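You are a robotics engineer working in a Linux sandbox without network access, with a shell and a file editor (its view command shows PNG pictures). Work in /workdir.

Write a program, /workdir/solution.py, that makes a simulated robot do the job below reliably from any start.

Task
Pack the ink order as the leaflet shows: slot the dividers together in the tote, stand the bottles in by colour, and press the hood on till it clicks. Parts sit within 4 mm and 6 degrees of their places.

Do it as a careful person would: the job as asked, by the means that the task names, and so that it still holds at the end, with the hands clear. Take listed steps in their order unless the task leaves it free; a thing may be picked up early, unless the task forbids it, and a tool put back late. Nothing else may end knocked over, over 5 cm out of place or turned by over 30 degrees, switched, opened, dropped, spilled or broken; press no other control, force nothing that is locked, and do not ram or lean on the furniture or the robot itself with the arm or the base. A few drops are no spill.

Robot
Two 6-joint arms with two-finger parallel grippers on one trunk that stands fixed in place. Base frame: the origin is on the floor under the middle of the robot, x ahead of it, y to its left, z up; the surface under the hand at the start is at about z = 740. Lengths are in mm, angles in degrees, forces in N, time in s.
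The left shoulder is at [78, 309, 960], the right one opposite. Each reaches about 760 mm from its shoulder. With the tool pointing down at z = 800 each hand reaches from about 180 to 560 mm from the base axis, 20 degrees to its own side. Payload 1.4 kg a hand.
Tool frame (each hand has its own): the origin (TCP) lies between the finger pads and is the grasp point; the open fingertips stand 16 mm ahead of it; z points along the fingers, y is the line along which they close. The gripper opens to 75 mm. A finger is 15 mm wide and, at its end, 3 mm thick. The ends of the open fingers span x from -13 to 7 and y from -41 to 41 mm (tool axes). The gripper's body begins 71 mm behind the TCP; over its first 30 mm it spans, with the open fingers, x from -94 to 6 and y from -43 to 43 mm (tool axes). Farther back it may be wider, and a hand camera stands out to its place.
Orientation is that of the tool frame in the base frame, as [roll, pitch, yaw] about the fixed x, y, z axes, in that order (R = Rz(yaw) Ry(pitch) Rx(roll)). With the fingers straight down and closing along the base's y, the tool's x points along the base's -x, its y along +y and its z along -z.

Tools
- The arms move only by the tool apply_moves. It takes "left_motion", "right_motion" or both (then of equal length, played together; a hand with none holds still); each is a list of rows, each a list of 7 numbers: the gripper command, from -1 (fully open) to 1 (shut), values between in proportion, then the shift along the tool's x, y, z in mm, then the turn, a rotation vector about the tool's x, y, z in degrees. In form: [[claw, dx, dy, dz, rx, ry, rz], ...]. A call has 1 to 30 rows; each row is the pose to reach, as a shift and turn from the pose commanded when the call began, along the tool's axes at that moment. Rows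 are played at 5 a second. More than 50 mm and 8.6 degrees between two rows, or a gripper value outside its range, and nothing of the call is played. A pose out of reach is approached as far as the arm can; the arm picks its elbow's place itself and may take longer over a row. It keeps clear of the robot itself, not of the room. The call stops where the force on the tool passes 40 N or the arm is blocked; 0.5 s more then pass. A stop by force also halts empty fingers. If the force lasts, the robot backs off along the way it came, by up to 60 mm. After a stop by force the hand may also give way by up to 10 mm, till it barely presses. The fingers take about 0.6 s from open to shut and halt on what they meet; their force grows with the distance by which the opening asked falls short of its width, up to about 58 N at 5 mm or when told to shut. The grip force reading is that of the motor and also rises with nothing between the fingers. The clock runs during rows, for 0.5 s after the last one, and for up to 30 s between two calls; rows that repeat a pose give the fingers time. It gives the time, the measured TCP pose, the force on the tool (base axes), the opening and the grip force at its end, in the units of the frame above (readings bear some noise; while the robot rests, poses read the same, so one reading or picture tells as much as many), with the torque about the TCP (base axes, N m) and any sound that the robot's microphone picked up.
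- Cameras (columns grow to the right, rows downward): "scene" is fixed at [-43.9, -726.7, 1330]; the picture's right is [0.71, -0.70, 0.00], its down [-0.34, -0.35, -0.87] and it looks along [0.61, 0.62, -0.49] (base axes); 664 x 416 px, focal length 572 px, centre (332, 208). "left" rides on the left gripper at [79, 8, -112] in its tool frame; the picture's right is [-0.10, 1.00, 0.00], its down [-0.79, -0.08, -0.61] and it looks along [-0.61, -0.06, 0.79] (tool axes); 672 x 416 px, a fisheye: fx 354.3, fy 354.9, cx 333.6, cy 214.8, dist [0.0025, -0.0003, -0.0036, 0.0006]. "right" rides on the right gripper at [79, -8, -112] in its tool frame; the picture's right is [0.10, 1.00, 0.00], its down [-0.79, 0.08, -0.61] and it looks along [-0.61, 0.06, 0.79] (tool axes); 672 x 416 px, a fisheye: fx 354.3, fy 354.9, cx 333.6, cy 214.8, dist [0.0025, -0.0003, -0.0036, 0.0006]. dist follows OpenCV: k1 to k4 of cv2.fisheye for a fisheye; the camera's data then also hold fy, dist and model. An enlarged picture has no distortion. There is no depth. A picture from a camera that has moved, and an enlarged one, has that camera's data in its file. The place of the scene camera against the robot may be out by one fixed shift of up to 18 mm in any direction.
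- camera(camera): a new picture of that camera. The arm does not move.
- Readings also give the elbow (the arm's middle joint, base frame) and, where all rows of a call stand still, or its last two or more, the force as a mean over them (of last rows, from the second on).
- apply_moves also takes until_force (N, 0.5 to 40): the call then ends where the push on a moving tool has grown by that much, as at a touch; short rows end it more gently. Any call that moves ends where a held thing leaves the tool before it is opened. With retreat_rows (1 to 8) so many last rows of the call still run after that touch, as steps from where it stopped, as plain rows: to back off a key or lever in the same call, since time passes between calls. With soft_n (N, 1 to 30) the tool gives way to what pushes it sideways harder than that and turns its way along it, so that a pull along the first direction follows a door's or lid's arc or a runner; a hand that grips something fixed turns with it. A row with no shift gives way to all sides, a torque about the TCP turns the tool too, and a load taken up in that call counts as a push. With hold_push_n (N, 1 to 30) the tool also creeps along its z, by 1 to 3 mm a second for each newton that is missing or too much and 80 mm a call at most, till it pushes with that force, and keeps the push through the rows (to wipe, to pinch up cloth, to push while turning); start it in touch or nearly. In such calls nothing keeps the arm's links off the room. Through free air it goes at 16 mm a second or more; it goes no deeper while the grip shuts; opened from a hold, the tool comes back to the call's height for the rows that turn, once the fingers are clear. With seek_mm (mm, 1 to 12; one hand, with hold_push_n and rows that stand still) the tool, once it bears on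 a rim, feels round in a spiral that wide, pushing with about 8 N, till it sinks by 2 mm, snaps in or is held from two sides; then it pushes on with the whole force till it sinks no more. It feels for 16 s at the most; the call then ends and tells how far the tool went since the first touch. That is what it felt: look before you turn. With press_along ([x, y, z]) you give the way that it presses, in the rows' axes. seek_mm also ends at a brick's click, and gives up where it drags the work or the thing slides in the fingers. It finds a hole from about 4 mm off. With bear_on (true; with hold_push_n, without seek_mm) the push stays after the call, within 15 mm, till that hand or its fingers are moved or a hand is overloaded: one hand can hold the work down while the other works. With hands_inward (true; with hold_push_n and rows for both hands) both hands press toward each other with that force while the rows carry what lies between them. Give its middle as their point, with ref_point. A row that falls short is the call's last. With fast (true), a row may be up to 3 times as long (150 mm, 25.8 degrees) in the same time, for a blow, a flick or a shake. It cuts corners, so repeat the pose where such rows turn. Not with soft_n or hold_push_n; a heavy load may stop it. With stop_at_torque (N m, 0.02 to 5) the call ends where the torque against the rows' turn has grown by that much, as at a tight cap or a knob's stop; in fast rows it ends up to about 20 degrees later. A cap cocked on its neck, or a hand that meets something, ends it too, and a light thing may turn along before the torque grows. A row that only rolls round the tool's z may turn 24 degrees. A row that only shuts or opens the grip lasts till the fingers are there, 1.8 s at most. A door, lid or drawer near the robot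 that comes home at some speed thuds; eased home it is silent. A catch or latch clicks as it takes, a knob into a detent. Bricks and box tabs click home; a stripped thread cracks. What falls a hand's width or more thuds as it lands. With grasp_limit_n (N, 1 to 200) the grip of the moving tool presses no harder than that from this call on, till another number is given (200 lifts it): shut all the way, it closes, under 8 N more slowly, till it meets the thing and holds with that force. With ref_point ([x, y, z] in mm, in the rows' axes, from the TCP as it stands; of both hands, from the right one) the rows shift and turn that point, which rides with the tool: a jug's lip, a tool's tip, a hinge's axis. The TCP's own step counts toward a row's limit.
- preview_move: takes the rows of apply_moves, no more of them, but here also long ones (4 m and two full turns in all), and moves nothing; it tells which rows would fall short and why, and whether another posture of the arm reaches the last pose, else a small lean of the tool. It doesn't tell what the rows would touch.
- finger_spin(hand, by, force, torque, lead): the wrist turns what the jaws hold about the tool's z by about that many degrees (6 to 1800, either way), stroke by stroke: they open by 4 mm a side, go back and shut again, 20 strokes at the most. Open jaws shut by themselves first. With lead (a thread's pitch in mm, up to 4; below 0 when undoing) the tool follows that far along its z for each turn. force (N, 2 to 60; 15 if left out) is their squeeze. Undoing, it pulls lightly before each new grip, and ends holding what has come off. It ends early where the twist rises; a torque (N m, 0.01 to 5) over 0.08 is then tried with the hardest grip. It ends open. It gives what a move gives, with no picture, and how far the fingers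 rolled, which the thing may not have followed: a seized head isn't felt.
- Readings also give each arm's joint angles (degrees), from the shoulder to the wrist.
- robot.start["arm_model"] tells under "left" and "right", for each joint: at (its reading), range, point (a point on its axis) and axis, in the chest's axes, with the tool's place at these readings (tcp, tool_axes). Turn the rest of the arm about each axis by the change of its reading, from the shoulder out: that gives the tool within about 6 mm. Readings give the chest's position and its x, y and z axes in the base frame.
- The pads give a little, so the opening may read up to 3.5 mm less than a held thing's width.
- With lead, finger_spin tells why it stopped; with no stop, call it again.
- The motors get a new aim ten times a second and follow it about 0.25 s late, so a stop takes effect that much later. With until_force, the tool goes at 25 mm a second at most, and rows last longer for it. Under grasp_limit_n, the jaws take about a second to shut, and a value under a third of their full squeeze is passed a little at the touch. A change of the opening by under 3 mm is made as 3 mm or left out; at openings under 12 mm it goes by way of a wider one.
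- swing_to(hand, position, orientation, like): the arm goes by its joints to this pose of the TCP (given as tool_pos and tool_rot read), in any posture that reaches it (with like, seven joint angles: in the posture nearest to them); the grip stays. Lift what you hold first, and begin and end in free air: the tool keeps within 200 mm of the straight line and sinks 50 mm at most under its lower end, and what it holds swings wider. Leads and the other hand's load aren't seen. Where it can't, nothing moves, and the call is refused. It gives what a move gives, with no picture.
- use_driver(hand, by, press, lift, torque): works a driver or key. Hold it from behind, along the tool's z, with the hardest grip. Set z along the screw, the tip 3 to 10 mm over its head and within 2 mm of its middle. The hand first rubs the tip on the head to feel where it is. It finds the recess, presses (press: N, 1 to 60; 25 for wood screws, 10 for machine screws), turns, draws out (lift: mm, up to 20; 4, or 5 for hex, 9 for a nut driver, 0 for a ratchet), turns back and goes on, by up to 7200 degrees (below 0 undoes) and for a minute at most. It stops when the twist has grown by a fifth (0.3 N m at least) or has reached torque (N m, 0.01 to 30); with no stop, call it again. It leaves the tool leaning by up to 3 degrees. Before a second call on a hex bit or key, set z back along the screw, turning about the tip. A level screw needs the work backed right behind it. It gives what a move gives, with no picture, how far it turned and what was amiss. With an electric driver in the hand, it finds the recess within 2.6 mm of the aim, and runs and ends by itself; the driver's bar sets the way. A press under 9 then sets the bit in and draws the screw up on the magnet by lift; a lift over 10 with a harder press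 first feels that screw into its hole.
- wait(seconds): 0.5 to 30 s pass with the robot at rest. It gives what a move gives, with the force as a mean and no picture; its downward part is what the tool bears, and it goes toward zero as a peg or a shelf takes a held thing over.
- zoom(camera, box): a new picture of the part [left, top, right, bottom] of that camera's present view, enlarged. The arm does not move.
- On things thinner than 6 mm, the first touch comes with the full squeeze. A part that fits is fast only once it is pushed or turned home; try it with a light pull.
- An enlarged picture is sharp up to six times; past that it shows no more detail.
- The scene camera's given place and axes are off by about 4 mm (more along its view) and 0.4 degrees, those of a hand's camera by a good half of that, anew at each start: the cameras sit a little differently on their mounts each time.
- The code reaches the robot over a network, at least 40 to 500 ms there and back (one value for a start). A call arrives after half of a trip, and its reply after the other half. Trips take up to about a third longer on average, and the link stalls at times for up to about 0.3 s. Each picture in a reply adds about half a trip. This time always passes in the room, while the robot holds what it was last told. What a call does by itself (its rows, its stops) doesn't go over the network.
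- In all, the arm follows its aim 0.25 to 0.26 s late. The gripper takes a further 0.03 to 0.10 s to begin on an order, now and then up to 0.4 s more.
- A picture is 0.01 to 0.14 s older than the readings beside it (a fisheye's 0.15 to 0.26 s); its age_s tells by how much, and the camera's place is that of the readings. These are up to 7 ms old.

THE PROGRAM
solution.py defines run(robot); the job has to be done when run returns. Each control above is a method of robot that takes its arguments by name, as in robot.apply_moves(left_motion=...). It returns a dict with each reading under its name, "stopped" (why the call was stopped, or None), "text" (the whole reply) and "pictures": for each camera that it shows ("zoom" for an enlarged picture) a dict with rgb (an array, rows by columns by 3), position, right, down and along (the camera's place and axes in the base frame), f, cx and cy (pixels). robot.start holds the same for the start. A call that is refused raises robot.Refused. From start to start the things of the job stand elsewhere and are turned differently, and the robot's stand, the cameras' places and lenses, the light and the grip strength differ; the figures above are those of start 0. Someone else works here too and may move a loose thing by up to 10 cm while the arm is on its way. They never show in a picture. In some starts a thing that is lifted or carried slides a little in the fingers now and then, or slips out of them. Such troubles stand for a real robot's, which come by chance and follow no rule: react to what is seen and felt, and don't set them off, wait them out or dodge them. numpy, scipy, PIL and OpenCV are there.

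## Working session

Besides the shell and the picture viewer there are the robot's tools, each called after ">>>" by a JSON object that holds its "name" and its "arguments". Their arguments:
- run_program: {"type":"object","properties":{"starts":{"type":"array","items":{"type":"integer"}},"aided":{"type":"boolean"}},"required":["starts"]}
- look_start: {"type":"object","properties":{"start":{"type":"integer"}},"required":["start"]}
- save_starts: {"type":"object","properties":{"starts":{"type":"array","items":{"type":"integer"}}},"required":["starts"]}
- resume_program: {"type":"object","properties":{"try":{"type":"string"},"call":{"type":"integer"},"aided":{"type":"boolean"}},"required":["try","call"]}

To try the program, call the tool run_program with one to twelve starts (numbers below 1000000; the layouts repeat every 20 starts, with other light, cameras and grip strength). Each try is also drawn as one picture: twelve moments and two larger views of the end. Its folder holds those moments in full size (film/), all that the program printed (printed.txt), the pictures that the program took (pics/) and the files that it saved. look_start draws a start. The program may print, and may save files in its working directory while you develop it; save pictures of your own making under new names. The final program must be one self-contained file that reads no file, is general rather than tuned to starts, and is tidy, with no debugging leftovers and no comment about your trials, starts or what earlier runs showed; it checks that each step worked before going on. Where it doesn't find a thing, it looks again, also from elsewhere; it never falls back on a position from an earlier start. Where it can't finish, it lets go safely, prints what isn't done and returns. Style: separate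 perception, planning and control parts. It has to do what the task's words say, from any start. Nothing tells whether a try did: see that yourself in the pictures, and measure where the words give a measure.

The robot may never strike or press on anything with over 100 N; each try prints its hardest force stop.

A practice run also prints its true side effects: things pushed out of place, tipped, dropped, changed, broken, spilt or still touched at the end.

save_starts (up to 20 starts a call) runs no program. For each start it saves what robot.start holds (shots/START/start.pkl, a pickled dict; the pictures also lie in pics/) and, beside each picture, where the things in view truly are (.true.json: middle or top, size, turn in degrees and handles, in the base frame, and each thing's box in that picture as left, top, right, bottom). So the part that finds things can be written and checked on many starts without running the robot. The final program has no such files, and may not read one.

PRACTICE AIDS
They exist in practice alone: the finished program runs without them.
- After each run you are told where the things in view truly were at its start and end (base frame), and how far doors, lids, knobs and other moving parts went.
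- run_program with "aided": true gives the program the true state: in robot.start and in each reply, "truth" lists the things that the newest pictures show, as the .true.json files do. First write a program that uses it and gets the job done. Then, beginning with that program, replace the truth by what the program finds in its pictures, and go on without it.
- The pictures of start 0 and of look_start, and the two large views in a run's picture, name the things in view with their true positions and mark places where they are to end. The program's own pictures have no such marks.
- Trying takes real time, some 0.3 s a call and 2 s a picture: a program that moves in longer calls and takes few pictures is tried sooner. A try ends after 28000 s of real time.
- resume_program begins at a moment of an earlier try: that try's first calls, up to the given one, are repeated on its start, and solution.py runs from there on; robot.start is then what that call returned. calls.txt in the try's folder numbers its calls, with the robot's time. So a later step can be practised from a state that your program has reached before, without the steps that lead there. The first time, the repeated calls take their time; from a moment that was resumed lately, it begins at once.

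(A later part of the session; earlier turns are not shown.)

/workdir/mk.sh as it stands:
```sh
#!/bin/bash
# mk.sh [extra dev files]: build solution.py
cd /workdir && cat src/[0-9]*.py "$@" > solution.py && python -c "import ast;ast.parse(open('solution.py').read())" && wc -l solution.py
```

```bash
cd /workdir && cat src/60_control.py && sed -n 30,120p src/40_scene.py
```

```text
# =============================================================================
# Control: one hand, on joints that are soft, stick and have play.
# =============================================================================

JOINT_SCATTER = np.array([0.12, 0.3, 0.5, 0.2, 0.12, 0.15])     # of the places where the joints stop
STIFFNESS = np.radians([80, 80, 80, 12, 12, 12]) * 1000         # in N mm a degree
MOST_BEND = 16.0        # of the three parallel joints together; with much more the arm counts as blocked
SWIVEL_PLAY = 0.3
SHOULDER = np.eye(6)[1]
WIDE_VIEW = [70, 0, 600, 60]


class Slipped(Failure):
    def __init__(self, thing):
        super().__init__(f"the {thing.name} slipped out of the fingers")
        self.thing = thing


class Trail:
    """Learns how far each joint stops from its aim: a sag, and a dead band against its motion."""

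    def __init__(self):
        self.state = np.c_[np.zeros(6), [0.25, 0.85, 0.45, 0.5, 0.42, 0.45]]
        self.doubt = np.array([np.diag([0.1, 0.1]) ** 2] * 6)

    def lead(self, directions):
        return self.state[:, 0] + directions * self.state[:, 1]

    def unsettle(self, by):
        self.doubt[:, 0, 0] += np.square(by)

    def learn(self, lag, directions):
        self.unsettle(0.04)
        for joint in np.flatnonzero(directions):
            slope, doubt = np.array([1, directions[joint]]), self.doubt[joint]
            gain = doubt @ slope / (slope @ doubt @ slope + JOINT_SCATTER[joint] ** 2)
            self.state[joint] += gain * np.clip(lag[joint] - slope @ self.state[joint], -1, 1)
            doubt -= np.outer(gain, slope @ doubt)


class Hand:
    def __init__(self, robot, side, calibration):
        self.robot, self.side, self.calibration = robot, side, calibration
        self.linkage = calibration.linkages[side]
        self._take(robot.start)
        self.aim, self.aim_known = self.read, True
        self.mount = self.stated_mount = inverse(self.read) @ View(robot.start["pictures"][side]).camera
        self.trail = Trail()
        self.play = 0.0                 # where the first joint stands in its play
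        self.stuck = np.zeros(6)        # the ways that joints failed to go at the last step
        self.claw, self.load, self.partner = -1.0, None, None
        self.gripped = None             # the load's pose in the hand as the fingers closed
        self.heard = ""

    @property
    def frame(self):
        return self.tool_at(self.joints)

    @property
    def camera(self):
        return self.frame @ self.mount

    def tool_at(self, joints):
        return self.calibration.tool(self.side, joints)

    def joints_for(self, tools):
        return self.calibration.joints(self.side, tools)

    def _take(self, reply):
        angles = Rotation.from_euler("xyz", reply[f"{self.side}_tool_rot"], degrees=True)
        self.read = pose(reply[f"{self.side}_tool_pos"], angles.as_matrix())
        self.joints = self.linkage.solve(self.read)[0]
        self.opening = float(reply[f"{self.side}_grip_width"])
        self.force = np.array(reply[f"{self.side}_wrist_force"], float)
        self.reply = reply

    def _call(self, control, **arguments):
        try:
            reply = control(**arguments)
        except self.robot.Refused as refusal:
            raise Failure(f"the robot refused a call: {refusal}") from refusal
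        self.heard += "".join(line for line in reply["text"].splitlines() if line.startswith("heard"))
        return reply

    def look(self, points=None):
        """A picture of the whole view below the fingers, or an enlarged one of some points."""
        box = WIDE_VIEW if points is None else self._box(points)
        return View(self._call(self.robot.zoom, camera=self.side, box=box)["pictures"]["zoom"])

    def _box(self, points):
        lens = View(self.robot.start["pictures"][self.side])
        seen = apply(inverse(self.camera), points)
        flat = seen[:, :2] / np.maximum(seen[:, 2:], 1)
        middle, half = (flat.min(0) + flat.max(0)) / 2, np.ptp(flat, axis=0).max() / 2 + 0.03
        left, right = lens.project([[middle[0] + s * half, middle[1], 1] for s in (-1, 1)])
        row = (left[1] + right[1]) / 2
        if half > 0.9 or row < 10 or left[0] < 0 or right[0] > lens.size[0]:
            return WIDE_VIEW
        return [int(left[0]), int(row) - 10, int(right[0]), int(row) + 10]

    def _play(self, aims):
        """Send the joints' aims, a row each.  Tells why the call stopped, if it did."""
        poses = [self.linkage.forward(aim)[0] for aim in aims]
        before, rows = self.joints, []
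        for target in poses:
            start = rows[-1] if rows else self.aim
            change = offset(start, target)
            count = int(max(np.linalg.norm(change[:3]) / 45, np.linalg.norm(change[3:]) / 8)) + 1
            rows += [nudge(start, change * (k + 1) / count) for k in range(count)]
        stopped = None
        while rows and not stopped:
            batch, rows = rows[:30], rows[30:]
            motion = [[self.claw, *map(float, offset(self.aim, row))] for row in batch]
            reply = self._call(self.robot.apply_moves, **{f"{self.side}_motion": motion})
            for hand in (self, self.partner):
                hand._take(reply)
            stopped, self.aim = reply["stopped"], batch[-1]
            for hand in (self, self.partner) if stopped else [self] if "out of reach" in reply["text"] else ():
                hand.aim, hand.aim_known = hand.read, False
        swivel, self.stuck = self.joints[0] - before[0], np.zeros(6)
        self.play = np.clip(self.play + swivel, -SWIVEL_PLAY / 2, SWIVEL_PLAY / 2)
        for hand in (self, self.partner):
            hand.check_load()
        return stopped

    def check_load(self):
        if self.load is not None and self.opening < self.load.width / 3:
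            lost, self.load = self.load, None
            lost.move_to(lost.frame)
            raise Slipped(lost)

    def _droop(self, joints):
        """How far the joints give under the load's weight."""
        return self.load.weight * self.give(joints, (0, 0, 0)) if self.load else 0

    def _lead(self, joints, directions):
        return self.trail.lead(directions) - self._droop(joints)

    def _learn(self, directions):
        if self.aim_known:
            self.trail.learn(self.linkage.solve(self.aim)[0] - self.joints + self._droop(self.joints), directions)

    def follow(self, path, touching=False):
        """Go through these joint angles, with each aim led by the joint's dead band."""
        aims, last, directions = [], self.joints, np.zeros(6)
        for joints in path:
            directions = np.clip(directions + (joints - last) / 0.15, -1, 1)
            aims.append(joints + self._lead(joints, directions))
            last = joints
        stopped = self._play(aims + aims[-1:])
        if not touching:
            self._learn(np.trunc(directions))
        return stopped

    def step(self, change, touching=False):
        """Turn some joints a little, and leave the others stuck where they are."""
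        before, directions = self.joints, np.sign(change)
        lead, lag = self._lead(before, directions), self.linkage.solve(self.aim)[0] - before
        farther = directions * np.maximum(directions * lead, directions * lag)
        start = before + np.where(self.stuck * directions > 0, farther, lead)
        start[0] += (directions[0] * SWIVEL_PLAY / 2 - self.play) * abs(directions[0])
        count = int(np.abs(change).max() / 0.8) + 1
        self._play([start + change * min(k, count) / count for k in range(1, count + 2)])
        moved = directions * (self.joints - before)
        self.stuck = directions * (moved < 0.4 * np.abs(change))
        if not touching:
            self._learn(directions * (moved > 0.2))

    def creep(self, miss, touching=False):
        """Make miss(joints), a vector of errors in units of their tolerances, smaller.

        Every joint that moves adds some error, so only those move that are worth it.
        Tells whether any did.
        """
        now, slopes = miss(self.joints), slopes_of(lambda change: miss(self.joints + change), 6)
        scatter = np.sum(slopes ** 2, 0) * JOINT_SCATTER ** 2
        best = (np.inf, np.zeros(6))
        for chosen in itertools.product((0, 1), repeat=6):
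            used = slopes * chosen
            change = -np.linalg.solve(used.T @ used + 0.01 * np.eye(6), used.T @ now)
            cost = np.sum((used @ change + now) ** 2) + scatter @ chosen + 0.01 * change @ change
            if cost < best[0] and self.linkage.room(self.joints + change) > -3:
                best = (cost, change)
        if best[1].any():
            self.step(best[1], touching)
        return best[1].any()

    def give(self, joints, point=FINGERTIP):
        """How far the joints give in a posture for each newton with which a point of the tool bears down."""
        levers = -slopes_of(lambda change: apply(self.tool_at(joints + change), point), 6)[2]
        return np.degrees(levers) / STIFFNESS

    def strength(self, joints):
        """The most force with which the fingertips can bear down."""
        return MOST_BEND / abs(self.give(joints)[1:4].sum())

    def push(self, joints, force):
        """Bear down with the fingertips in a posture, by aiming each joint beyond it as far as that takes."""
        bend = min(force, self.strength(joints)) * self.give(joints)
        start, end = self.linkage.solve(self.aim)[0], joints + bend + self.trail.lead(np.clip(bend, -1, 1))
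        count = int(np.abs(end - start).max() / 0.8) + 1
        return self._play([start + (end - start) * min(k, count) / count for k in range(1, count + 4)])

    def lowered(self, joints, rider, height):
        """The joints after the shoulder alone has brought a frame that rides on the tool to a height."""
        here, there = ((self.tool_at(joints + angle * SHOULDER) @ rider)[2, 3] for angle in (0, 1))
        return joints + SHOULDER * (height - here) / (there - here)

    def set_opening(self, opening):
        self.claw = 1 - 2 * opening / FULL_OPENING
        self._play([self.linkage.solve(self.aim)[0]] * 2)

    def reset_aim(self):
        """After a stop the commanded pose is not known; in free air, command one outright."""
        if not self.aim_known:
            aim, angles = self.read, Rotation.from_matrix(self.read[:3, :3]).as_euler("xyz", degrees=True)
            try:
                self._take(self._call(
                    self.robot.swing_to, hand=self.side, position=aim[:3, 3].tolist(), orientation=angles.tolist(),
                    like=list(map(float, self.reply[f"{self.side}_joint angles"]))))
            except Failure:
                return
            self.aim, self.aim_known = aim, not self.reply["stopped"]
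        self.last = {side: linkage.at for side, linkage in linkages.items()}
        for side, y in (("left", 150), ("right", -150)):
            joints = linkages[side].solve(pose([480, y, 850], tool_rotation(0, 20)))[0]
            slopes = slopes_of(lambda change: self.tool(side, joints, change)[:3, 3], 27)
            self._update(slopes, np.zeros(3), np.eye(3) * 6.0 ** 2)

    def tool(self, side, joints, change=0):
        errors = (self.state + change)[self.slices[side]]
        return nudge(self.linkages[side].forward(joints + errors[:6])[0], errors[6:])

    def tote(self, change=0):
        x, y, yaw = (self.state + change)[24:]
        return upright([x, y, TABLE], yaw)

    def joints(self, side, tools):
        """The readings at which the tool truly has these poses, and the room left to the limits."""
        linkage, errors = self.linkages[side], self.state[self.slices[side]]
        joints, slack = linkage.solve(np.asarray(tools) @ inverse(nudge(np.eye(4), errors[6:])))
        return joints - errors[:6], np.minimum(slack, linkage.room(joints - errors[:6]))

    def drift(self, side, joints):
        """The errors change a little with the posture, and the joints have some play."""
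        moved = np.abs(joints - self.last[side])
        play = np.minimum(moved, [0.2, 0.1, 0.1, 0.1, 0.1, 0.1]) + 0.012 * moved + 0.02
        shift = 0.3 + 0.02 * np.linalg.norm(moved)
        index = np.arange(27)[self.slices[side]]
        self.doubt[index, index] += np.r_[play, [shift] * 3, [shift / 6] * 3] ** 2
        self.last[side] = joints

    def expect(self, side, joints, mount, place=np.eye(4), on_tote=True):
        """The pose in the camera's frame of a place on the tote or in the room, and its slopes by the state."""
        def seen(change=0):
            where = self.tote(change) @ place if on_tote else place
            return inverse(self.tool(side, joints, change) @ mount) @ where

        self.drift(side, joints)
        expected = seen()
        return expected, slopes_of(lambda change: offset(expected, seen(change)), 27)

    def learn(self, side, joints, mount, fit):
        """Take in a fit of the tote."""
        noise = fit.doubt + np.diag([0.15, 0.15, 0.15, 0.05, 0.05, 0.05]) ** 2
        before, doubt = self.state.copy(), self.doubt.copy()
        for _ in range(3):
            self.doubt = doubt.copy()
            expected, slopes = self.expect(side, joints, mount)
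            surprise = offset(expected, fit.frame) + slopes @ (self.state - before)
            self.state = before.copy()
            self._update(slopes, surprise, noise)

    def _update(self, slopes, surprise, noise):
        gain = self.doubt @ slopes.T @ np.linalg.inv(slopes @ self.doubt @ slopes.T + noise)
        self.state = self.state + gain @ surprise
        self.doubt = self.doubt - gain @ slopes @ self.doubt
        self.doubt = (self.doubt + self.doubt.T) / 2


@dataclass(eq=False)
class Thing:
    name: str
    body: Body                  # its shape in pictures
    hull: Body                  # its shape as an obstacle
    place: np.ndarray           # its pose in its holder's frame
    holder: object = None       # a hand, the tote, the rack, or None for the table
    width: float = 0.0          # where it is gripped
    colour: int = OTHER
    weight: float = 0.0
    sightings: int = 0          # how often a look over the table has found it
    corrections: int = 0        # how often it has been taken up again to centre it

    @property
    def frame(self):
        return self.place if self.holder is None else self.holder.frame @ self.place

    @property
    def middle(self):
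        return apply(self.frame, self.body.middle)

    def move_to(self, frame, holder=None):
        self.holder = holder
        self.place = frame if holder is None else inverse(holder.frame) @ frame


def new_bottle(colour, place, holder=None):
    return Thing(f"{COLOUR_NAMES[colour]} bottle", BOTTLES[colour], BOTTLE_HULL, place, holder, 2 * CAP_RADIUS, colour,
                 BOTTLE_WEIGHT)


def nearest_cell(place):
    return min(ALL_CELLS, key=lambda cell: np.linalg.norm(cell - place[:3, 3]))
```

```bash
cd /workdir && ./mk.sh && cp solution.py clean_041.py && md5sum solution.py && grep -n "open(\|pickle\|truth\|import os\|import time" solution.py | head
```

```text
2367 solution.py
0f37954aafd174913cfb4ea233dc41ef  solution.py
```

>>> {"name": "run_program", "arguments": {"starts": [263,264,265,266,267,268,269,270,271,272,273,274]}}

```text
start 263: the program ran to its end; ended at 1165 s after 593 calls; force stops 0; side effects: none; picture: runs/041_start263/film.png
truly, at the start (base frame, mm): short divider middle [522.0, 120.0, 782.0], turned 3.0 degrees; short divider middle [520.0, 158.0, 782.0], turned 3.0 degrees; short divider middle [518.0, 196.0, 782.0], turned 3.0 degrees; long divider middle [516.0, 234.0, 782.0], turned 3.0 degrees; long divider middle [514.0, 272.0, 782.0], turned 3.0 degrees; red ink bottle middle [504.0, -312.0, 791.0], turned -94.0 degrees; blue ink bottle middle [357.0, -145.0, 791.0], turned -39.0 degrees; blue ink bottle middle [326.0, -376.0, 791.0], turned -45.0 degrees; red ink bottle middle [669.0, -205.0, 791.0], turned 10.0 degrees; black ink bottle middle [376.0, -230.0, 791.0], turned -23.0 degrees; black ink bottle middle [515.0, -393.0, 791.0], turned 18.0 degrees; black ink bottle middle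 [436.0, -310.0, 791.0], turned 62.0 degrees; black ink bottle middle [652.0, -305.0, 791.0], turned 90.0 degrees; red ink bottle middle [421.0, -420.0, 791.0], turned 76.0 degrees; blue ink bottle middle [562.0, -489.0, 791.0], turned 84.0 degrees; blue ink bottle middle [528.0, -242.0, 791.0], turned 128.0 degrees
truly, at the end (base frame, mm): short divider middle [535.0, -9.0, 784.0], turned 1.0 degrees; short divider middle [535.0, -59.0, 784.0], turned 0.0 degrees; short divider middle [535.0, -109.0, 784.0], turned 0.0 degrees; long divider middle [510.0, -59.0, 784.0], turned -90.0 degrees; long divider middle [560.0, -59.0, 784.0], turned -90.0 degrees; red ink bottle middle [586.0, -134.0, 799.0], turned -77.0 degrees; blue ink bottle middle [585.0, -35.0, 799.0], turned -38.0 degrees; blue ink bottle middle [485.0, -84.0, 799.0], turned 3.0 degrees; red ink bottle middle [485.0, 15.0, 799.0], turned 64.0 degrees; black ink bottle middle [536.0, 17.0, 799.0], turned -4.0 degrees; black ink bottle middle [536.0, -83.0, 799.0], turned 90.0 degrees; black ink bottle middle [536.0, -35.0, 799.0], turned 122.0 degrees; black ink bottle middle [535.0, -135.0, 799.0], turned 135.0 degrees; red ink bottle middle [587.0, 16.0, 799.0], turned 90.0 degrees; blue ink bottle middle [485.0, -34.0, 799.0], turned 137.0 degrees; blue ink bottle middle [584.0, -86.0, 799.0], turned 142.0 degrees
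The order is packed.

start 264: the program ran to its end; ended at 1050 s after 546 calls; force stops 0; side effects: none; picture: runs/041_start264/film.png
truly, at the start (base frame, mm): short divider middle [524.0, 104.0, 782.0], turned -2.0 degrees; short divider middle [525.0, 142.0, 782.0], turned -2.0 degrees; short divider middle [527.0, 180.0, 782.0], turned -2.0 degrees; long divider middle [528.0, 218.0, 782.0], turned -2.0 degrees; long divider middle [530.0, 256.0, 782.0], turned -2.0 degrees; red ink bottle middle [526.0, -315.0, 791.0], turned -89.0 degrees; blue ink bottle middle [352.0, -162.0, 791.0], turned -89.0 degrees; blue ink bottle middle [387.0, -488.0, 791.0], turned -44.0 degrees; red ink bottle middle [594.0, -235.0, 791.0], turned -21.0 degrees; black ink bottle middle [404.0, -278.0, 791.0], turned -5.0 degrees; black ink bottle middle [519.0, -389.0, 791.0], turned 23.0 degrees; black ink bottle middle [358.0, -362.0, 791.0], turned 37.0 degrees; black ink bottle middle [594.0, -310.0, 791.0], turned 74.0 degrees; red ink bottle middle [476.0, -472.0, 791.0], turned 111.0 degrees; blue ink bottle middle [715.0, -448.0, 791.0], turned 151.0 degrees; blue ink bottle middle [501.0, -232.0, 791.0], turned 138.0 degrees
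truly, at the end (base frame, mm): short divider middle [534.0, -9.0, 784.0], turned 0.0 degrees; short divider middle [534.0, -59.0, 784.0], turned 0.0 degrees; short divider middle [534.0, -109.0, 784.0], turned 0.0 degrees; long divider middle [509.0, -58.0, 784.0], turned -90.0 degrees; long divider middle [559.0, -58.0, 784.0], turned -90.0 degrees; red ink bottle middle [485.0, -132.0, 799.0], turned -129.0 degrees; blue ink bottle middle [485.0, -34.0, 799.0], turned -89.0 degrees; blue ink bottle middle [582.0, -84.0, 799.0], turned 6.0 degrees; red ink bottle middle [585.0, -134.0, 799.0], turned -22.0 degrees; black ink bottle middle [536.0, -134.0, 799.0], turned 50.0 degrees; black ink bottle middle [536.0, -84.0, 799.0], turned 94.0 degrees; black ink bottle middle [536.0, 18.0, 799.0], turned 86.0 degrees; black ink bottle middle [535.0, -34.0, 799.0], turned 127.0 degrees; red ink bottle middle [484.0, 16.0, 799.0], turned -176.0 degrees; blue ink bottle middle [483.0, -84.0, 799.0], turned -149.0 degrees; blue ink bottle middle [583.0, -34.0, 799.0], turned 155.0 degrees
The order is packed.

start 265: the program ran to its end; ended at 1264 s after 582 calls; force stops 0; side effects: none; picture: runs/041_start265/film.png
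truly, at the start (base frame, mm): short divider middle [538.0, 155.0, 782.0], turned -7.0 degrees; short divider middle [543.0, 193.0, 782.0], turned -7.0 degrees; short divider middle [548.0, 231.0, 782.0], turned -7.0 degrees; long divider middle [552.0, 269.0, 782.0], turned -7.0 degrees; long divider middle [557.0, 306.0, 782.0], turned -7.0 degrees; red ink bottle middle [508.0, -263.0, 791.0], turned -95.0 degrees; blue ink bottle middle [378.0, -137.0, 791.0], turned -62.0 degrees; blue ink bottle middle [356.0, -277.0, 791.0], turned -55.0 degrees; red ink bottle middle [607.0, -180.0, 791.0], turned -1.0 degrees; black ink bottle middle [439.0, -248.0, 791.0], turned -13.0 degrees; black ink bottle middle [515.0, -338.0, 791.0], turned 25.0 degrees; black ink bottle middle [435.0, -328.0, 791.0], turned 45.0 degrees; black ink bottle middle [579.0, -262.0, 791.0], turned 78.0 degrees; red ink bottle middle [466.0, -416.0, 791.0], turned 92.0 degrees; blue ink bottle middle [559.0, -452.0, 791.0], turned 129.0 degrees; blue ink bottle middle [536.0, -191.0, 791.0], turned 145.0 degrees
truly, at the end (base frame, mm): short divider middle [534.0, 40.0, 784.0], turned 1.0 degrees; short divider middle [534.0, -10.0, 784.0], turned 0.0 degrees; short divider middle [534.0, -60.0, 784.0], turned 0.0 degrees; long divider middle [559.0, -10.0, 784.0], turned -90.0 degrees; long divider middle [510.0, -10.0, 784.0], turned -90.0 degrees; red ink bottle middle [485.0, -85.0, 799.0], turned -150.0 degrees; blue ink bottle middle [485.0, -36.0, 799.0], turned -132.0 degrees; blue ink bottle middle [484.0, 15.0, 799.0], turned -14.0 degrees; red ink bottle middle [584.0, 65.0, 799.0], turned -14.0 degrees; black ink bottle middle [534.0, 66.0, 799.0], turned 15.0 degrees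; black ink bottle middle [532.0, -35.0, 799.0], turned 102.0 degrees; black ink bottle middle [535.0, -84.0, 799.0], turned 130.0 degrees; black ink bottle middle [535.0, 16.0, 799.0], turned 137.0 degrees; red ink bottle middle [584.0, -84.0, 799.0], turned 112.0 degrees; blue ink bottle middle [585.0, -35.0, 799.0], turned 168.0 degrees; blue ink bottle middle [584.0, 15.0, 799.0], turned 165.0 degrees
The order is packed.

start 266: the program ran to its end; ended at 1164 s after 670 calls; force stops 0; side effects: none; picture: runs/041_start266/film.png
truly, at the start (base frame, mm): short divider middle [539.0, 118.0, 782.0], turned 2.0 degrees; short divider middle [538.0, 156.0, 782.0], turned 2.0 degrees; short divider middle [537.0, 194.0, 782.0], turned 2.0 degrees; long divider middle [536.0, 232.0, 782.0], turned 2.0 degrees; long divider middle [535.0, 270.0, 782.0], turned 2.0 degrees; red ink bottle middle [513.0, -312.0, 791.0], turned -93.0 degrees; blue ink bottle middle [328.0, -159.0, 791.0], turned -45.0 degrees; blue ink bottle middle [323.0, -370.0, 791.0], turned -25.0 degrees; red ink bottle middle [590.0, -240.0, 791.0], turned -21.0 degrees; black ink bottle middle [328.0, -270.0, 791.0], turned -18.0 degrees; black ink bottle middle [515.0, -389.0, 791.0], turned 25.0 degrees; black ink bottle middle [420.0, -401.0, 791.0], turned 73.0 degrees; black ink bottle middle [590.0, -314.0, 791.0], turned 71.0 degrees; red ink bottle middle [464.0, -499.0, 791.0], turned 97.0 degrees; blue ink bottle middle [559.0, -501.0, 791.0], turned 113.0 degrees; blue ink bottle middle [414.0, -235.0, 791.0], turned 174.0 degrees
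truly, at the end (base frame, mm): short divider middle [535.0, -9.0, 784.0], turned 0.0 degrees; short divider middle [534.0, -59.0, 784.0], turned 0.0 degrees; short divider middle [535.0, -109.0, 784.0], turned -1.0 degrees; long divider middle [510.0, -59.0, 784.0], turned -90.0 degrees; long divider middle [560.0, -59.0, 784.0], turned -90.0 degrees; red ink bottle middle [485.0, 14.0, 799.0], turned -52.0 degrees; blue ink bottle middle [584.0, -36.0, 799.0], turned -45.0 degrees; blue ink bottle middle [486.0, -83.0, 799.0], turned -48.0 degrees; red ink bottle middle [586.0, -133.0, 799.0], turned -10.0 degrees; black ink bottle middle [535.0, -84.0, 799.0], turned 35.0 degrees; black ink bottle middle [534.0, -34.0, 799.0], turned 100.0 degrees; black ink bottle middle [535.0, -133.0, 799.0], turned 150.0 degrees; black ink bottle middle [535.0, 15.0, 799.0], turned 109.0 degrees; red ink bottle middle [484.0, -133.0, 799.0], turned 137.0 degrees; blue ink bottle middle [586.0, -84.0, 799.0], turned 146.0 degrees; blue ink bottle middle [485.0, -34.0, 799.0], turned -168.0 degrees
The order is packed.

start 267: the program ran to its end; ended at 1095 s after 619 calls; force stops 0; side effects: none; picture: runs/041_start267/film.png
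truly, at the start (base frame, mm): short divider middle [521.0, 166.0, 782.0], turned -11.0 degrees; short divider middle [528.0, 203.0, 782.0], turned -11.0 degrees; short divider middle [535.0, 240.0, 782.0], turned -11.0 degrees; long divider middle [543.0, 278.0, 782.0], turned -11.0 degrees; long divider middle [550.0, 315.0, 782.0], turned -11.0 degrees; red ink bottle middle [503.0, -264.0, 791.0], turned -96.0 degrees; blue ink bottle middle [394.0, -119.0, 791.0], turned -68.0 degrees; blue ink bottle middle [413.0, -426.0, 791.0], turned -66.0 degrees; red ink bottle middle [673.0, -186.0, 791.0], turned -20.0 degrees; black ink bottle middle [360.0, -194.0, 791.0], turned 18.0 degrees; black ink bottle middle [518.0, -337.0, 791.0], turned 19.0 degrees; black ink bottle middle [328.0, -321.0, 791.0], turned 43.0 degrees; black ink bottle middle [671.0, -275.0, 791.0], turned 60.0 degrees; red ink bottle middle [405.0, -326.0, 791.0], turned 115.0 degrees; blue ink bottle middle [625.0, -456.0, 791.0], turned 83.0 degrees; blue ink bottle middle [506.0, -181.0, 791.0], turned 142.0 degrees
truly, at the end (base frame, mm): short divider middle [534.0, -10.0, 784.0], turned 0.0 degrees; short divider middle [534.0, -59.0, 784.0], turned 1.0 degrees; short divider middle [534.0, 41.0, 784.0], turned 1.0 degrees; long divider middle [559.0, -9.0, 784.0], turned -90.0 degrees; long divider middle [509.0, -9.0, 784.0], turned -90.0 degrees; red ink bottle middle [586.0, 65.0, 799.0], turned -100.0 degrees; blue ink bottle middle [584.0, -34.0, 799.0], turned -78.0 degrees; blue ink bottle middle [583.0, 14.0, 799.0], turned -17.0 degrees; red ink bottle middle [484.0, -84.0, 799.0], turned 2.0 degrees; black ink bottle middle [535.0, 67.0, 799.0], turned 35.0 degrees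; black ink bottle middle [534.0, 17.0, 799.0], turned 72.0 degrees; black ink bottle middle [534.0, -34.0, 799.0], turned 93.0 degrees; black ink bottle middle [534.0, -86.0, 799.0], turned 91.0 degrees; red ink bottle middle [485.0, 66.0, 799.0], turned 166.0 degrees; blue ink bottle middle [485.0, -34.0, 799.0], turned 164.0 degrees; blue ink bottle middle [484.0, 15.0, 799.0], turned 170.0 degrees
The order is packed.

start 268: the program ran to its end; ended at 1228 s after 637 calls; force stops 0; side effects: none; picture: runs/041_start268/film.png
truly, at the start (base frame, mm): short divider middle [510.0, 169.0, 782.0], turned -5.0 degrees; short divider middle [514.0, 207.0, 782.0], turned -5.0 degrees; short divider middle [517.0, 245.0, 782.0], turned -5.0 degrees; long divider middle [520.0, 283.0, 782.0], turned -5.0 degrees; long divider middle [524.0, 321.0, 782.0], turned -5.0 degrees; red ink bottle middle [509.0, -262.0, 791.0], turned -94.0 degrees; blue ink bottle middle [362.0, -120.0, 791.0], turned -93.0 degrees; blue ink bottle middle [351.0, -355.0, 791.0], turned -71.0 degrees; red ink bottle middle [634.0, -176.0, 791.0], turned -24.0 degrees; black ink bottle middle [392.0, -230.0, 791.0], turned 2.0 degrees; black ink bottle middle [515.0, -338.0, 791.0], turned 25.0 degrees; black ink bottle middle [430.0, -361.0, 791.0], turned 46.0 degrees; black ink bottle middle [635.0, -265.0, 791.0], turned 85.0 degrees; red ink bottle middle [514.0, -436.0, 791.0], turned 88.0 degrees; blue ink bottle middle [598.0, -450.0, 791.0], turned 119.0 degrees; blue ink bottle middle [516.0, -190.0, 791.0], turned 135.0 degrees
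truly, at the end (base frame, mm): short divider middle [534.0, 41.0, 784.0], turned 1.0 degrees; short divider middle [534.0, -9.0, 784.0], turned 1.0 degrees; short divider middle [535.0, -60.0, 784.0], turned 0.0 degrees; long divider middle [560.0, -9.0, 784.0], turned -90.0 degrees; long divider middle [510.0, -9.0, 784.0], turned -90.0 degrees; red ink bottle middle [485.0, 66.0, 799.0], turned -53.0 degrees; blue ink bottle middle [584.0, -35.0, 799.0], turned -82.0 degrees; blue ink bottle middle [584.0, 17.0, 799.0], turned -33.0 degrees; red ink bottle middle [585.0, -83.0, 799.0], turned -15.0 degrees; black ink bottle middle [536.0, 16.0, 799.0], turned 47.0 degrees; black ink bottle middle [536.0, -34.0, 799.0], turned 85.0 degrees; black ink bottle middle [536.0, 67.0, 799.0], turned 95.0 degrees; black ink bottle middle [534.0, -84.0, 799.0], turned 136.0 degrees; red ink bottle middle [484.0, -83.0, 799.0], turned 71.0 degrees; blue ink bottle middle [485.0, -34.0, 799.0], turned 157.0 degrees; blue ink bottle middle [485.0, 16.0, 799.0], turned 164.0 degrees
The order is packed.

start 269: the program ran to its end; ended at 1374 s after 653 calls; force stops 0; side effects: none; picture: runs/041_start269/film.png
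truly, at the start (base frame, mm): short divider middle [529.0, 154.0, 782.0], turned 1.0 degrees; short divider middle [528.0, 192.0, 782.0], turned 1.0 degrees; short divider middle [528.0, 230.0, 782.0], turned 1.0 degrees; long divider middle [528.0, 268.0, 782.0], turned 1.0 degrees; long divider middle [527.0, 306.0, 782.0], turned 1.0 degrees; red ink bottle middle [504.0, -264.0, 791.0], turned -88.0 degrees; blue ink bottle middle [352.0, -117.0, 791.0], turned -68.0 degrees; blue ink bottle middle [384.0, -433.0, 791.0], turned -39.0 degrees; red ink bottle middle [596.0, -185.0, 791.0], turned -18.0 degrees; black ink bottle middle [366.0, -276.0, 791.0], turned 12.0 degrees; black ink bottle middle [514.0, -342.0, 791.0], turned 24.0 degrees; black ink bottle middle [420.0, -349.0, 791.0], turned 42.0 degrees; black ink bottle middle [646.0, -262.0, 791.0], turned 91.0 degrees; red ink bottle middle [467.0, -457.0, 791.0], turned 75.0 degrees; blue ink bottle middle [581.0, -434.0, 791.0], turned 103.0 degrees; blue ink bottle middle [519.0, -178.0, 791.0], turned 137.0 degrees
truly, at the end (base frame, mm): short divider middle [535.0, 41.0, 784.0], turned 0.0 degrees; short divider middle [535.0, -10.0, 784.0], turned 1.0 degrees; short divider middle [535.0, -59.0, 784.0], turned -1.0 degrees; long divider middle [510.0, -9.0, 784.0], turned -90.0 degrees; long divider middle [559.0, -9.0, 784.0], turned -90.0 degrees; red ink bottle middle [583.0, 67.0, 799.0], turned -93.0 degrees; blue ink bottle middle [584.0, 14.0, 799.0], turned -69.0 degrees; blue ink bottle middle [485.0, -35.0, 799.0], turned 43.0 degrees; red ink bottle middle [485.0, 66.0, 799.0], turned 14.0 degrees; black ink bottle middle [534.0, -84.0, 799.0], turned 158.0 degrees; black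 ink bottle middle [535.0, 17.0, 799.0], turned 100.0 degrees; black ink bottle middle [535.0, 66.0, 799.0], turned 82.0 degrees; black ink bottle middle [535.0, -35.0, 799.0], turned 136.0 degrees; red ink bottle middle [485.0, -84.0, 799.0], turned 69.0 degrees; blue ink bottle middle [485.0, 15.0, 799.0], turned 148.0 degrees; blue ink bottle middle [586.0, -35.0, 799.0], turned 146.0 degrees
Setback with the black bottles: the black bottle slipped out of the fingers.
The order is packed.

start 270: the program ran to its end; ended at 1178 s after 551 calls; force stops 0; side effects: none; picture: runs/041_start270/film.png
truly, at the start (base frame, mm): short divider middle [520.0, 162.0, 782.0], turned 9.0 degrees; short divider middle [514.0, 200.0, 782.0], turned 9.0 degrees; short divider middle [509.0, 237.0, 782.0], turned 9.0 degrees; long divider middle [503.0, 275.0, 782.0], turned 9.0 degrees; long divider middle [497.0, 312.0, 782.0], turned 9.0 degrees; red ink bottle middle [521.0, -267.0, 791.0], turned -89.0 degrees; blue ink bottle middle [370.0, -162.0, 791.0], turned -79.0 degrees; blue ink bottle middle [363.0, -354.0, 791.0], turned -28.0 degrees; red ink bottle middle [642.0, -196.0, 791.0], turned -13.0 degrees; black ink bottle middle [344.0, -240.0, 791.0], turned -33.0 degrees; black ink bottle middle [518.0, -333.0, 791.0], turned 11.0 degrees; black ink bottle middle [439.0, -325.0, 791.0], turned 73.0 degrees; black ink bottle middle [681.0, -283.0, 791.0], turned 72.0 degrees; red ink bottle middle [493.0, -454.0, 791.0], turned 108.0 degrees; blue ink bottle middle [646.0, -435.0, 791.0], turned 138.0 degrees; blue ink bottle middle [546.0, -182.0, 791.0], turned 139.0 degrees
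truly, at the end (base frame, mm): short divider middle [534.0, 41.0, 784.0], turned 1.0 degrees; short divider middle [534.0, -9.0, 784.0], turned 0.0 degrees; short divider middle [534.0, -59.0, 784.0], turned 0.0 degrees; long divider middle [509.0, -9.0, 784.0], turned -90.0 degrees; long divider middle [559.0, -9.0, 784.0], turned -90.0 degrees; red ink bottle middle [484.0, 66.0, 799.0], turned -49.0 degrees; blue ink bottle middle [583.0, -34.0, 799.0], turned -80.0 degrees; blue ink bottle middle [584.0, 15.0, 799.0], turned 11.0 degrees; red ink bottle middle [484.0, -83.0, 799.0], turned -8.0 degrees; black ink bottle middle [535.0, 17.0, 799.0], turned 14.0 degrees; black ink bottle middle [535.0, -34.0, 799.0], turned 69.0 degrees; black ink bottle middle [535.0, 67.0, 799.0], turned 113.0 degrees; black ink bottle middle [534.0, -85.0, 799.0], turned 100.0 degrees; red ink bottle middle [583.0, 66.0, 799.0], turned 125.0 degrees; blue ink bottle middle [484.0, -35.0, 799.0], turned -163.0 degrees; blue ink bottle middle [484.0, 17.0, 799.0], turned 168.0 degrees
The order is packed.

start 271: the program ran to its end; ended at 1055 s after 579 calls; force stops 0; side effects: none; picture: runs/041_start271/film.png
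truly, at the start (base frame, mm): short divider middle [544.0, 114.0, 782.0], turned 4.0 degrees; short divider middle [542.0, 152.0, 782.0], turned 4.0 degrees; short divider middle [539.0, 190.0, 782.0], turned 4.0 degrees; long divider middle [537.0, 228.0, 782.0], turned 4.0 degrees; long divider middle [534.0, 266.0, 782.0], turned 4.0 degrees; red ink bottle middle [515.0, -314.0, 791.0], turned -90.0 degrees; blue ink bottle middle [359.0, -119.0, 791.0], turned -95.0 degrees; blue ink bottle middle [325.0, -336.0, 791.0], turned -73.0 degrees; red ink bottle middle [599.0, -237.0, 791.0], turned -31.0 degrees; black ink bottle middle [332.0, -221.0, 791.0], turned -15.0 degrees; black ink bottle middle [516.0, -380.0, 791.0], turned 28.0 degrees; black ink bottle middle [429.0, -351.0, 791.0], turned 35.0 degrees; black ink bottle middle [607.0, -306.0, 791.0], turned 83.0 degrees; red ink bottle middle [500.0, -504.0, 791.0], turned 104.0 degrees; blue ink bottle middle [625.0, -500.0, 791.0], turned 130.0 degrees; blue ink bottle middle [504.0, -243.0, 791.0], turned 165.0 degrees
truly, at the end (base frame, mm): short divider middle [536.0, -9.0, 784.0], turned 1.0 degrees; short divider middle [536.0, -60.0, 784.0], turned 0.0 degrees; short divider middle [536.0, -109.0, 784.0], turned 0.0 degrees; long divider middle [511.0, -59.0, 784.0], turned -90.0 degrees; long divider middle [561.0, -59.0, 784.0], turned -90.0 degrees; red ink bottle middle [486.0, -134.0, 799.0], turned -138.0 degrees; blue ink bottle middle [587.0, -84.0, 799.0], turned -101.0 degrees; blue ink bottle middle [486.0, -35.0, 799.0], turned -40.0 degrees; red ink bottle middle [585.0, 16.0, 799.0], turned -51.0 degrees; black ink bottle middle [536.0, -35.0, 799.0], turned 28.0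 degrees; black ink bottle middle [536.0, -134.0, 799.0], turned 101.0 degrees; black ink bottle middle [535.0, 17.0, 799.0], turned 74.0 degrees; black ink bottle middle [537.0, -84.0, 799.0], turned 144.0 degrees; red ink bottle middle [585.0, -134.0, 799.0], turned 122.0 degrees; blue ink bottle middle [486.0, -84.0, 799.0], turned -151.0 degrees; blue ink bottle middle [585.0, -34.0, 799.0], turned -178.0 degrees
The order is packed.

start 272: the program ran to its end; ended at 1289 s after 689 calls; force stops 0; side effects: none; picture: runs/041_start272/film.png
truly, at the start (base frame, mm): short divider middle [535.0, 112.0, 782.0], turned 6.0 degrees; short divider middle [531.0, 150.0, 782.0], turned 6.0 degrees; short divider middle [528.0, 188.0, 782.0], turned 6.0 degrees; long divider middle [524.0, 225.0, 782.0], turned 6.0 degrees; long divider middle [520.0, 263.0, 782.0], turned 6.0 degrees; red ink bottle middle [518.0, -310.0, 791.0], turned -80.0 degrees; blue ink bottle middle [378.0, -132.0, 791.0], turned -69.0 degrees; blue ink bottle middle [318.0, -396.0, 791.0], turned -72.0 degrees; red ink bottle middle [646.0, -223.0, 791.0], turned -4.0 degrees; black ink bottle middle [389.0, -280.0, 791.0], turned 4.0 degrees; black ink bottle middle [515.0, -388.0, 791.0], turned 25.0 degrees; black ink bottle middle [433.0, -400.0, 791.0], turned 44.0 degrees; black ink bottle middle [605.0, -313.0, 791.0], turned 55.0 degrees; red ink bottle middle [468.0, -494.0, 791.0], turned 101.0 degrees; blue ink bottle middle [673.0, -386.0, 791.0], turned 79.0 degrees; blue ink bottle middle [574.0, -237.0, 791.0], turned 131.0 degrees
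truly, at the end (base frame, mm): short divider middle [534.0, -9.0, 784.0], turned 0.0 degrees; short divider middle [534.0, -60.0, 784.0], turned 0.0 degrees; short divider middle [534.0, -110.0, 784.0], turned -1.0 degrees; long divider middle [509.0, -60.0, 784.0], turned -90.0 degrees; long divider middle [559.0, -60.0, 784.0], turned -90.0 degrees; red ink bottle middle [484.0, -134.0, 799.0], turned -122.0 degrees; blue ink bottle middle [585.0, -34.0, 799.0], turned -78.0 degrees; blue ink bottle middle [485.0, -84.0, 799.0], turned -28.0 degrees; red ink bottle middle [486.0, 15.0, 799.0], turned 55.0 degrees; black ink bottle middle [535.0, 14.0, 799.0], turned 42.0 degrees; black ink bottle middle [536.0, -133.0, 799.0], turned 99.0 degrees; black ink bottle middle [535.0, -35.0, 799.0], turned 120.0 degrees; black ink bottle middle [536.0, -85.0, 799.0], turned 124.0 degrees; red ink bottle middle [583.0, 16.0, 799.0], turned 124.0 degrees; blue ink bottle middle [485.0, -34.0, 799.0], turned 74.0 degrees; blue ink bottle middle [585.0, -85.0, 799.0], turned -177.0 degrees
The order is packed.

start 273: the program ran to its end; ended at 1083 s after 574 calls; force stops 0; side effects: none; picture: runs/041_start273/film.png
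truly, at the start (base frame, mm): short divider middle [546.0, 70.0, 782.0], turned -2.0 degrees; short divider middle [547.0, 108.0, 782.0], turned -2.0 degrees; short divider middle [549.0, 146.0, 782.0], turned -2.0 degrees; long divider middle [550.0, 184.0, 782.0], turned -2.0 degrees; long divider middle [551.0, 222.0, 782.0], turned -2.0 degrees; red ink bottle middle [509.0, -367.0, 791.0], turned -101.0 degrees; blue ink bottle middle [324.0, -192.0, 791.0], turned -30.0 degrees; blue ink bottle middle [444.0, -515.0, 791.0], turned -32.0 degrees; red ink bottle middle [600.0, -281.0, 791.0], turned -7.0 degrees; black ink bottle middle [408.0, -339.0, 791.0], turned -13.0 degrees; black ink bottle middle [515.0, -438.0, 791.0], turned 25.0 degrees; black ink bottle middle [384.0, -425.0, 791.0], turned 32.0 degrees; black ink bottle middle [620.0, -353.0, 791.0], turned 78.0 degrees; red ink bottle middle [515.0, -532.0, 791.0], turned 99.0 degrees; blue ink bottle middle [664.0, -544.0, 791.0], turned 110.0 degrees; blue ink bottle middle [487.0, -296.0, 791.0], turned 160.0 degrees
truly, at the end (base frame, mm): short divider middle [535.0, -159.0, 784.0], turned 1.0 degrees; short divider middle [534.0, -59.0, 784.0], turned 0.0 degrees; short divider middle [535.0, -109.0, 784.0], turned 0.0 degrees; long divider middle [510.0, -109.0, 784.0], turned -90.0 degrees; long divider middle [560.0, -109.0, 784.0], turned -90.0 degrees; red ink bottle middle [586.0, -34.0, 799.0], turned -101.0 degrees; blue ink bottle middle [485.0, -83.0, 799.0], turned -45.0 degrees; blue ink bottle middle [586.0, -135.0, 799.0], turned 55.0 degrees; red ink bottle middle [586.0, -184.0, 799.0], turned 47.0 degrees; black ink bottle middle [536.0, -85.0, 799.0], turned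 62.0 degrees; black ink bottle middle [536.0, -35.0, 799.0], turned 74.0 degrees; black ink bottle middle [536.0, -134.0, 799.0], turned 115.0 degrees; black ink bottle middle [535.0, -185.0, 799.0], turned 152.0 degrees; red ink bottle middle [487.0, -183.0, 799.0], turned 77.0 degrees; blue ink bottle middle [485.0, -135.0, 799.0], turned 159.0 degrees; blue ink bottle middle [586.0, -85.0, 799.0], turned 179.0 degrees
The order is packed.

start 274: the program ran to its end; ended at 1355 s after 581 calls; force stops 0; side effects: none; picture: runs/041_start274/film.png
truly, at the start (base frame, mm): short divider middle [469.0, 214.0, 782.0], turned 4.0 degrees; short divider middle [466.0, 252.0, 782.0], turned 4.0 degrees; short divider middle [463.0, 290.0, 782.0], turned 4.0 degrees; long divider middle [461.0, 328.0, 782.0], turned 4.0 degrees; long divider middle [458.0, 366.0, 782.0], turned 4.0 degrees; red ink bottle middle [500.0, -212.0, 791.0], turned -92.0 degrees; blue ink bottle middle [382.0, -143.0, 791.0], turned -44.0 degrees; blue ink bottle middle [346.0, -314.0, 791.0], turned -11.0 degrees; red ink bottle middle [589.0, -140.0, 791.0], turned -24.0 degrees; black ink bottle middle [370.0, -219.0, 791.0], turned 7.0 degrees; black ink bottle middle [519.0, -282.0, 791.0], turned 23.0 degrees; black ink bottle middle [424.0, -305.0, 791.0], turned 45.0 degrees; black ink bottle middle [590.0, -214.0, 791.0], turned 71.0 degrees; red ink bottle middle [522.0, -381.0, 791.0], turned 95.0 degrees; blue ink bottle middle [706.0, -340.0, 791.0], turned 130.0 degrees; blue ink bottle middle [477.0, -136.0, 791.0], turned 148.0 degrees
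truly, at the end (base frame, mm): short divider middle [533.0, 91.0, 784.0], turned 2.0 degrees; short divider middle [533.0, 41.0, 784.0], turned 1.0 degrees; short divider middle [533.0, -9.0, 784.0], turned 0.0 degrees; long divider middle [559.0, 41.0, 784.0], turned -90.0 degrees; long divider middle [509.0, 40.0, 784.0], turned -90.0 degrees; red ink bottle middle [583.0, 116.0, 799.0], turned -49.0 degrees; blue ink bottle middle [583.0, 66.0, 799.0], turned -16.0 degrees; blue ink bottle middle [483.0, 65.0, 799.0], turned 24.0 degrees; red ink bottle middle [583.0, -36.0, 799.0], turned -4.0 degrees; black ink bottle middle [534.0, 115.0, 799.0], turned 46.0 degrees; black ink bottle middle [534.0, -34.0, 799.0], turned 78.0 degrees; black ink bottle middle [535.0, 66.0, 799.0], turned 110.0 degrees; black ink bottle middle [535.0, 15.0, 799.0], turned 115.0 degrees; red ink bottle middle [485.0, 116.0, 799.0], turned 155.0 degrees; blue ink bottle middle [483.0, 15.0, 799.0], turned 169.0 degrees; blue ink bottle middle [587.0, 17.0, 799.0], turned 144.0 degrees
The order is packed.
```

```bash
cd /workdir && ls runs/041_start263 runs/041_start263/film && cat tmp/mont.py; head -c 600 runs/041_start263/printed.txt; tail -5 runs/041_start263/calls.txt | cut -c1-300
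```

```text
runs/041_start263:
calls.txt
film
film.png
pics
printed.txt
solution.py

runs/041_start263/film:
00_0s.png
01_47s.png
02_85s.png
03_137s.png
04_196s.png
05_275s.png
06_389s.png
07_535s.png
08_740s.png
09_873s.png
10_1025s.png
11_1165s.png
import glob,cv2,numpy as np,sys
d=sys.argv[1];a,b=int(sys.argv[2]),int(sys.argv[3]);st=int(sys.argv[4]) if len(sys.argv)>4 else 1
calls=[l.split() for l in open(d+'/calls.txt')]
z=[int(c[0]) for c in calls if c[-1]=='zoom']
files=sorted(glob.glob(d+'/pics/*_zoom.png'),key=lambda f:int(f.split('/')[-1].split('_')[0]))
sel=[(c,f) for c,f in zip(z,files) if a<=c<=b][::st]
ims=[]
for c,f in sel:
    im=cv2.resize(cv2.imread(f),(300,236))
    cv2.putText(im,str(c),(3,20),0,.7,(0,255,255),2);ims.append(im)
while len(ims)%6: ims.append(ims[0]*0)
cv2.imwrite('tmp/m.png',np.vstack([np.hstack(ims[i:i+6]) for i in range(0,len(ims),6)]))
The order is packed.
589 1151.6 s apply_moves
590 1153.5 s apply_moves
591 1155.5 s apply_moves
592 1160.8 s apply_moves
593 1165.1 s apply_moves
```

View /workdir/runs/041_start269/film.png

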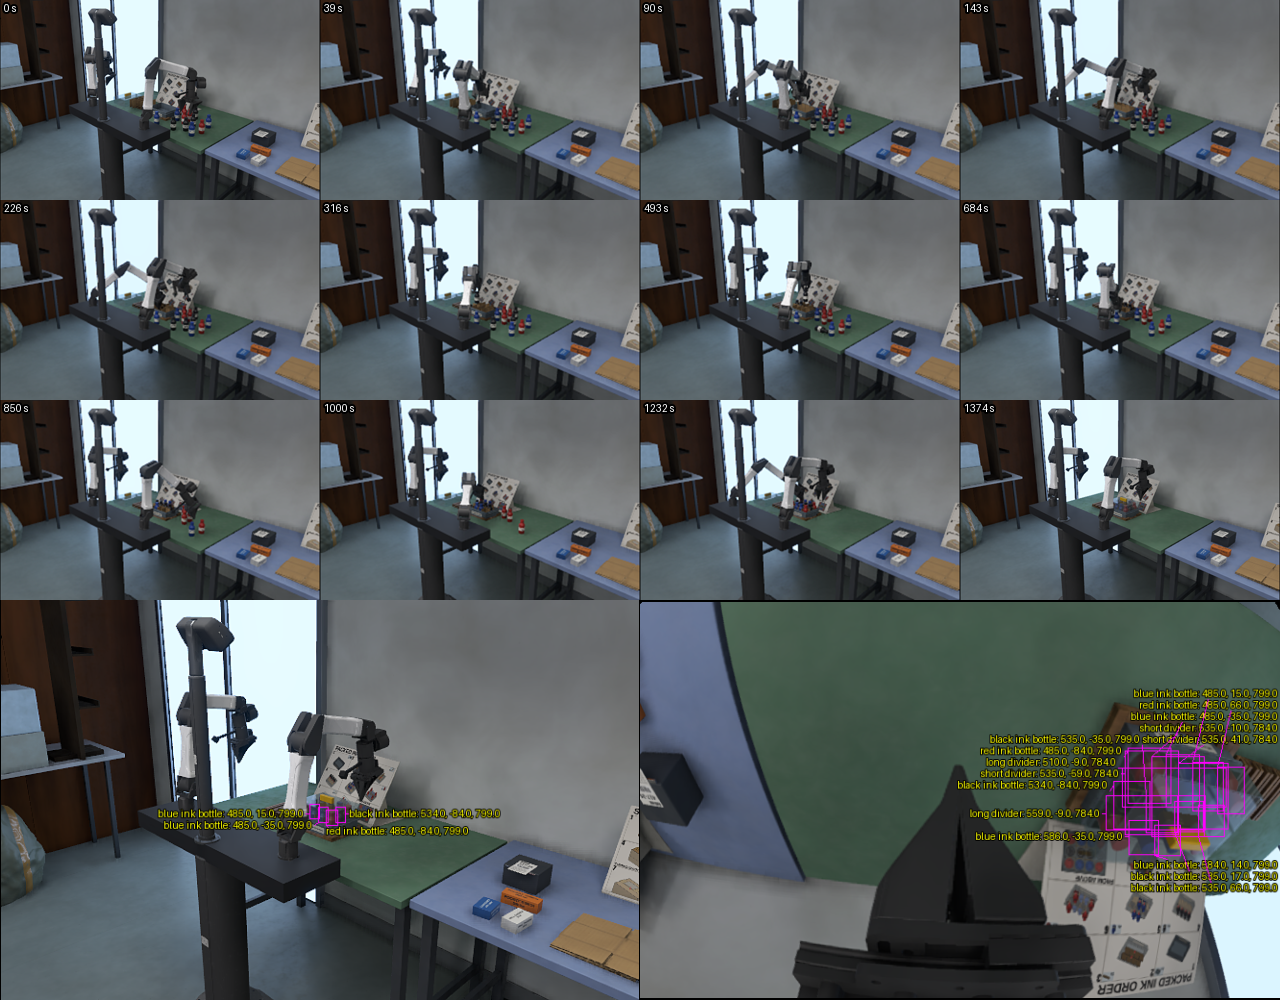

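```bash
cd /workdir && cat > tmp/ends.py <<'E'
import glob,cv2,numpy as np,sys
run=sys.argv[1]
A=[];B=[]
for d in sorted(glob.glob(f'runs/{run}_start*')):
    files=sorted(glob.glob(d+'/pics/*_zoom.png'),key=lambda f:int(f.split('/')[-1].split('_')[0]))
    im=cv2.imread(files[-1]); im=np.clip(255*(im/np.percentile(im,99))**0.8,0,255).astype(np.uint8)
    im=cv2.resize(im,(400,300),interpolation=cv2.INTER_AREA); cv2.putText(im,d.split('start')[1],(3,22),0,.8,(0,255,255),2);A.append(im)
while len(A)%4: A.append(A[0]*0)
cv2.imwrite('tmp/m.png',np.vstack([np.hstack(A[i:i+4]) for i in range(0,len(A),4)]))
E
OMP_NUM_THREADS=1 python tmp/ends.py 041; ls runs/041_start263/pics | tail -8; ls runs/041_start263/pics | wc -l
```

```text
625_zoom.json
625_zoom.png
627_zoom.json
627_zoom.png
632_zoom.json
632_zoom.png
634_zoom.json
634_zoom.png
528
```

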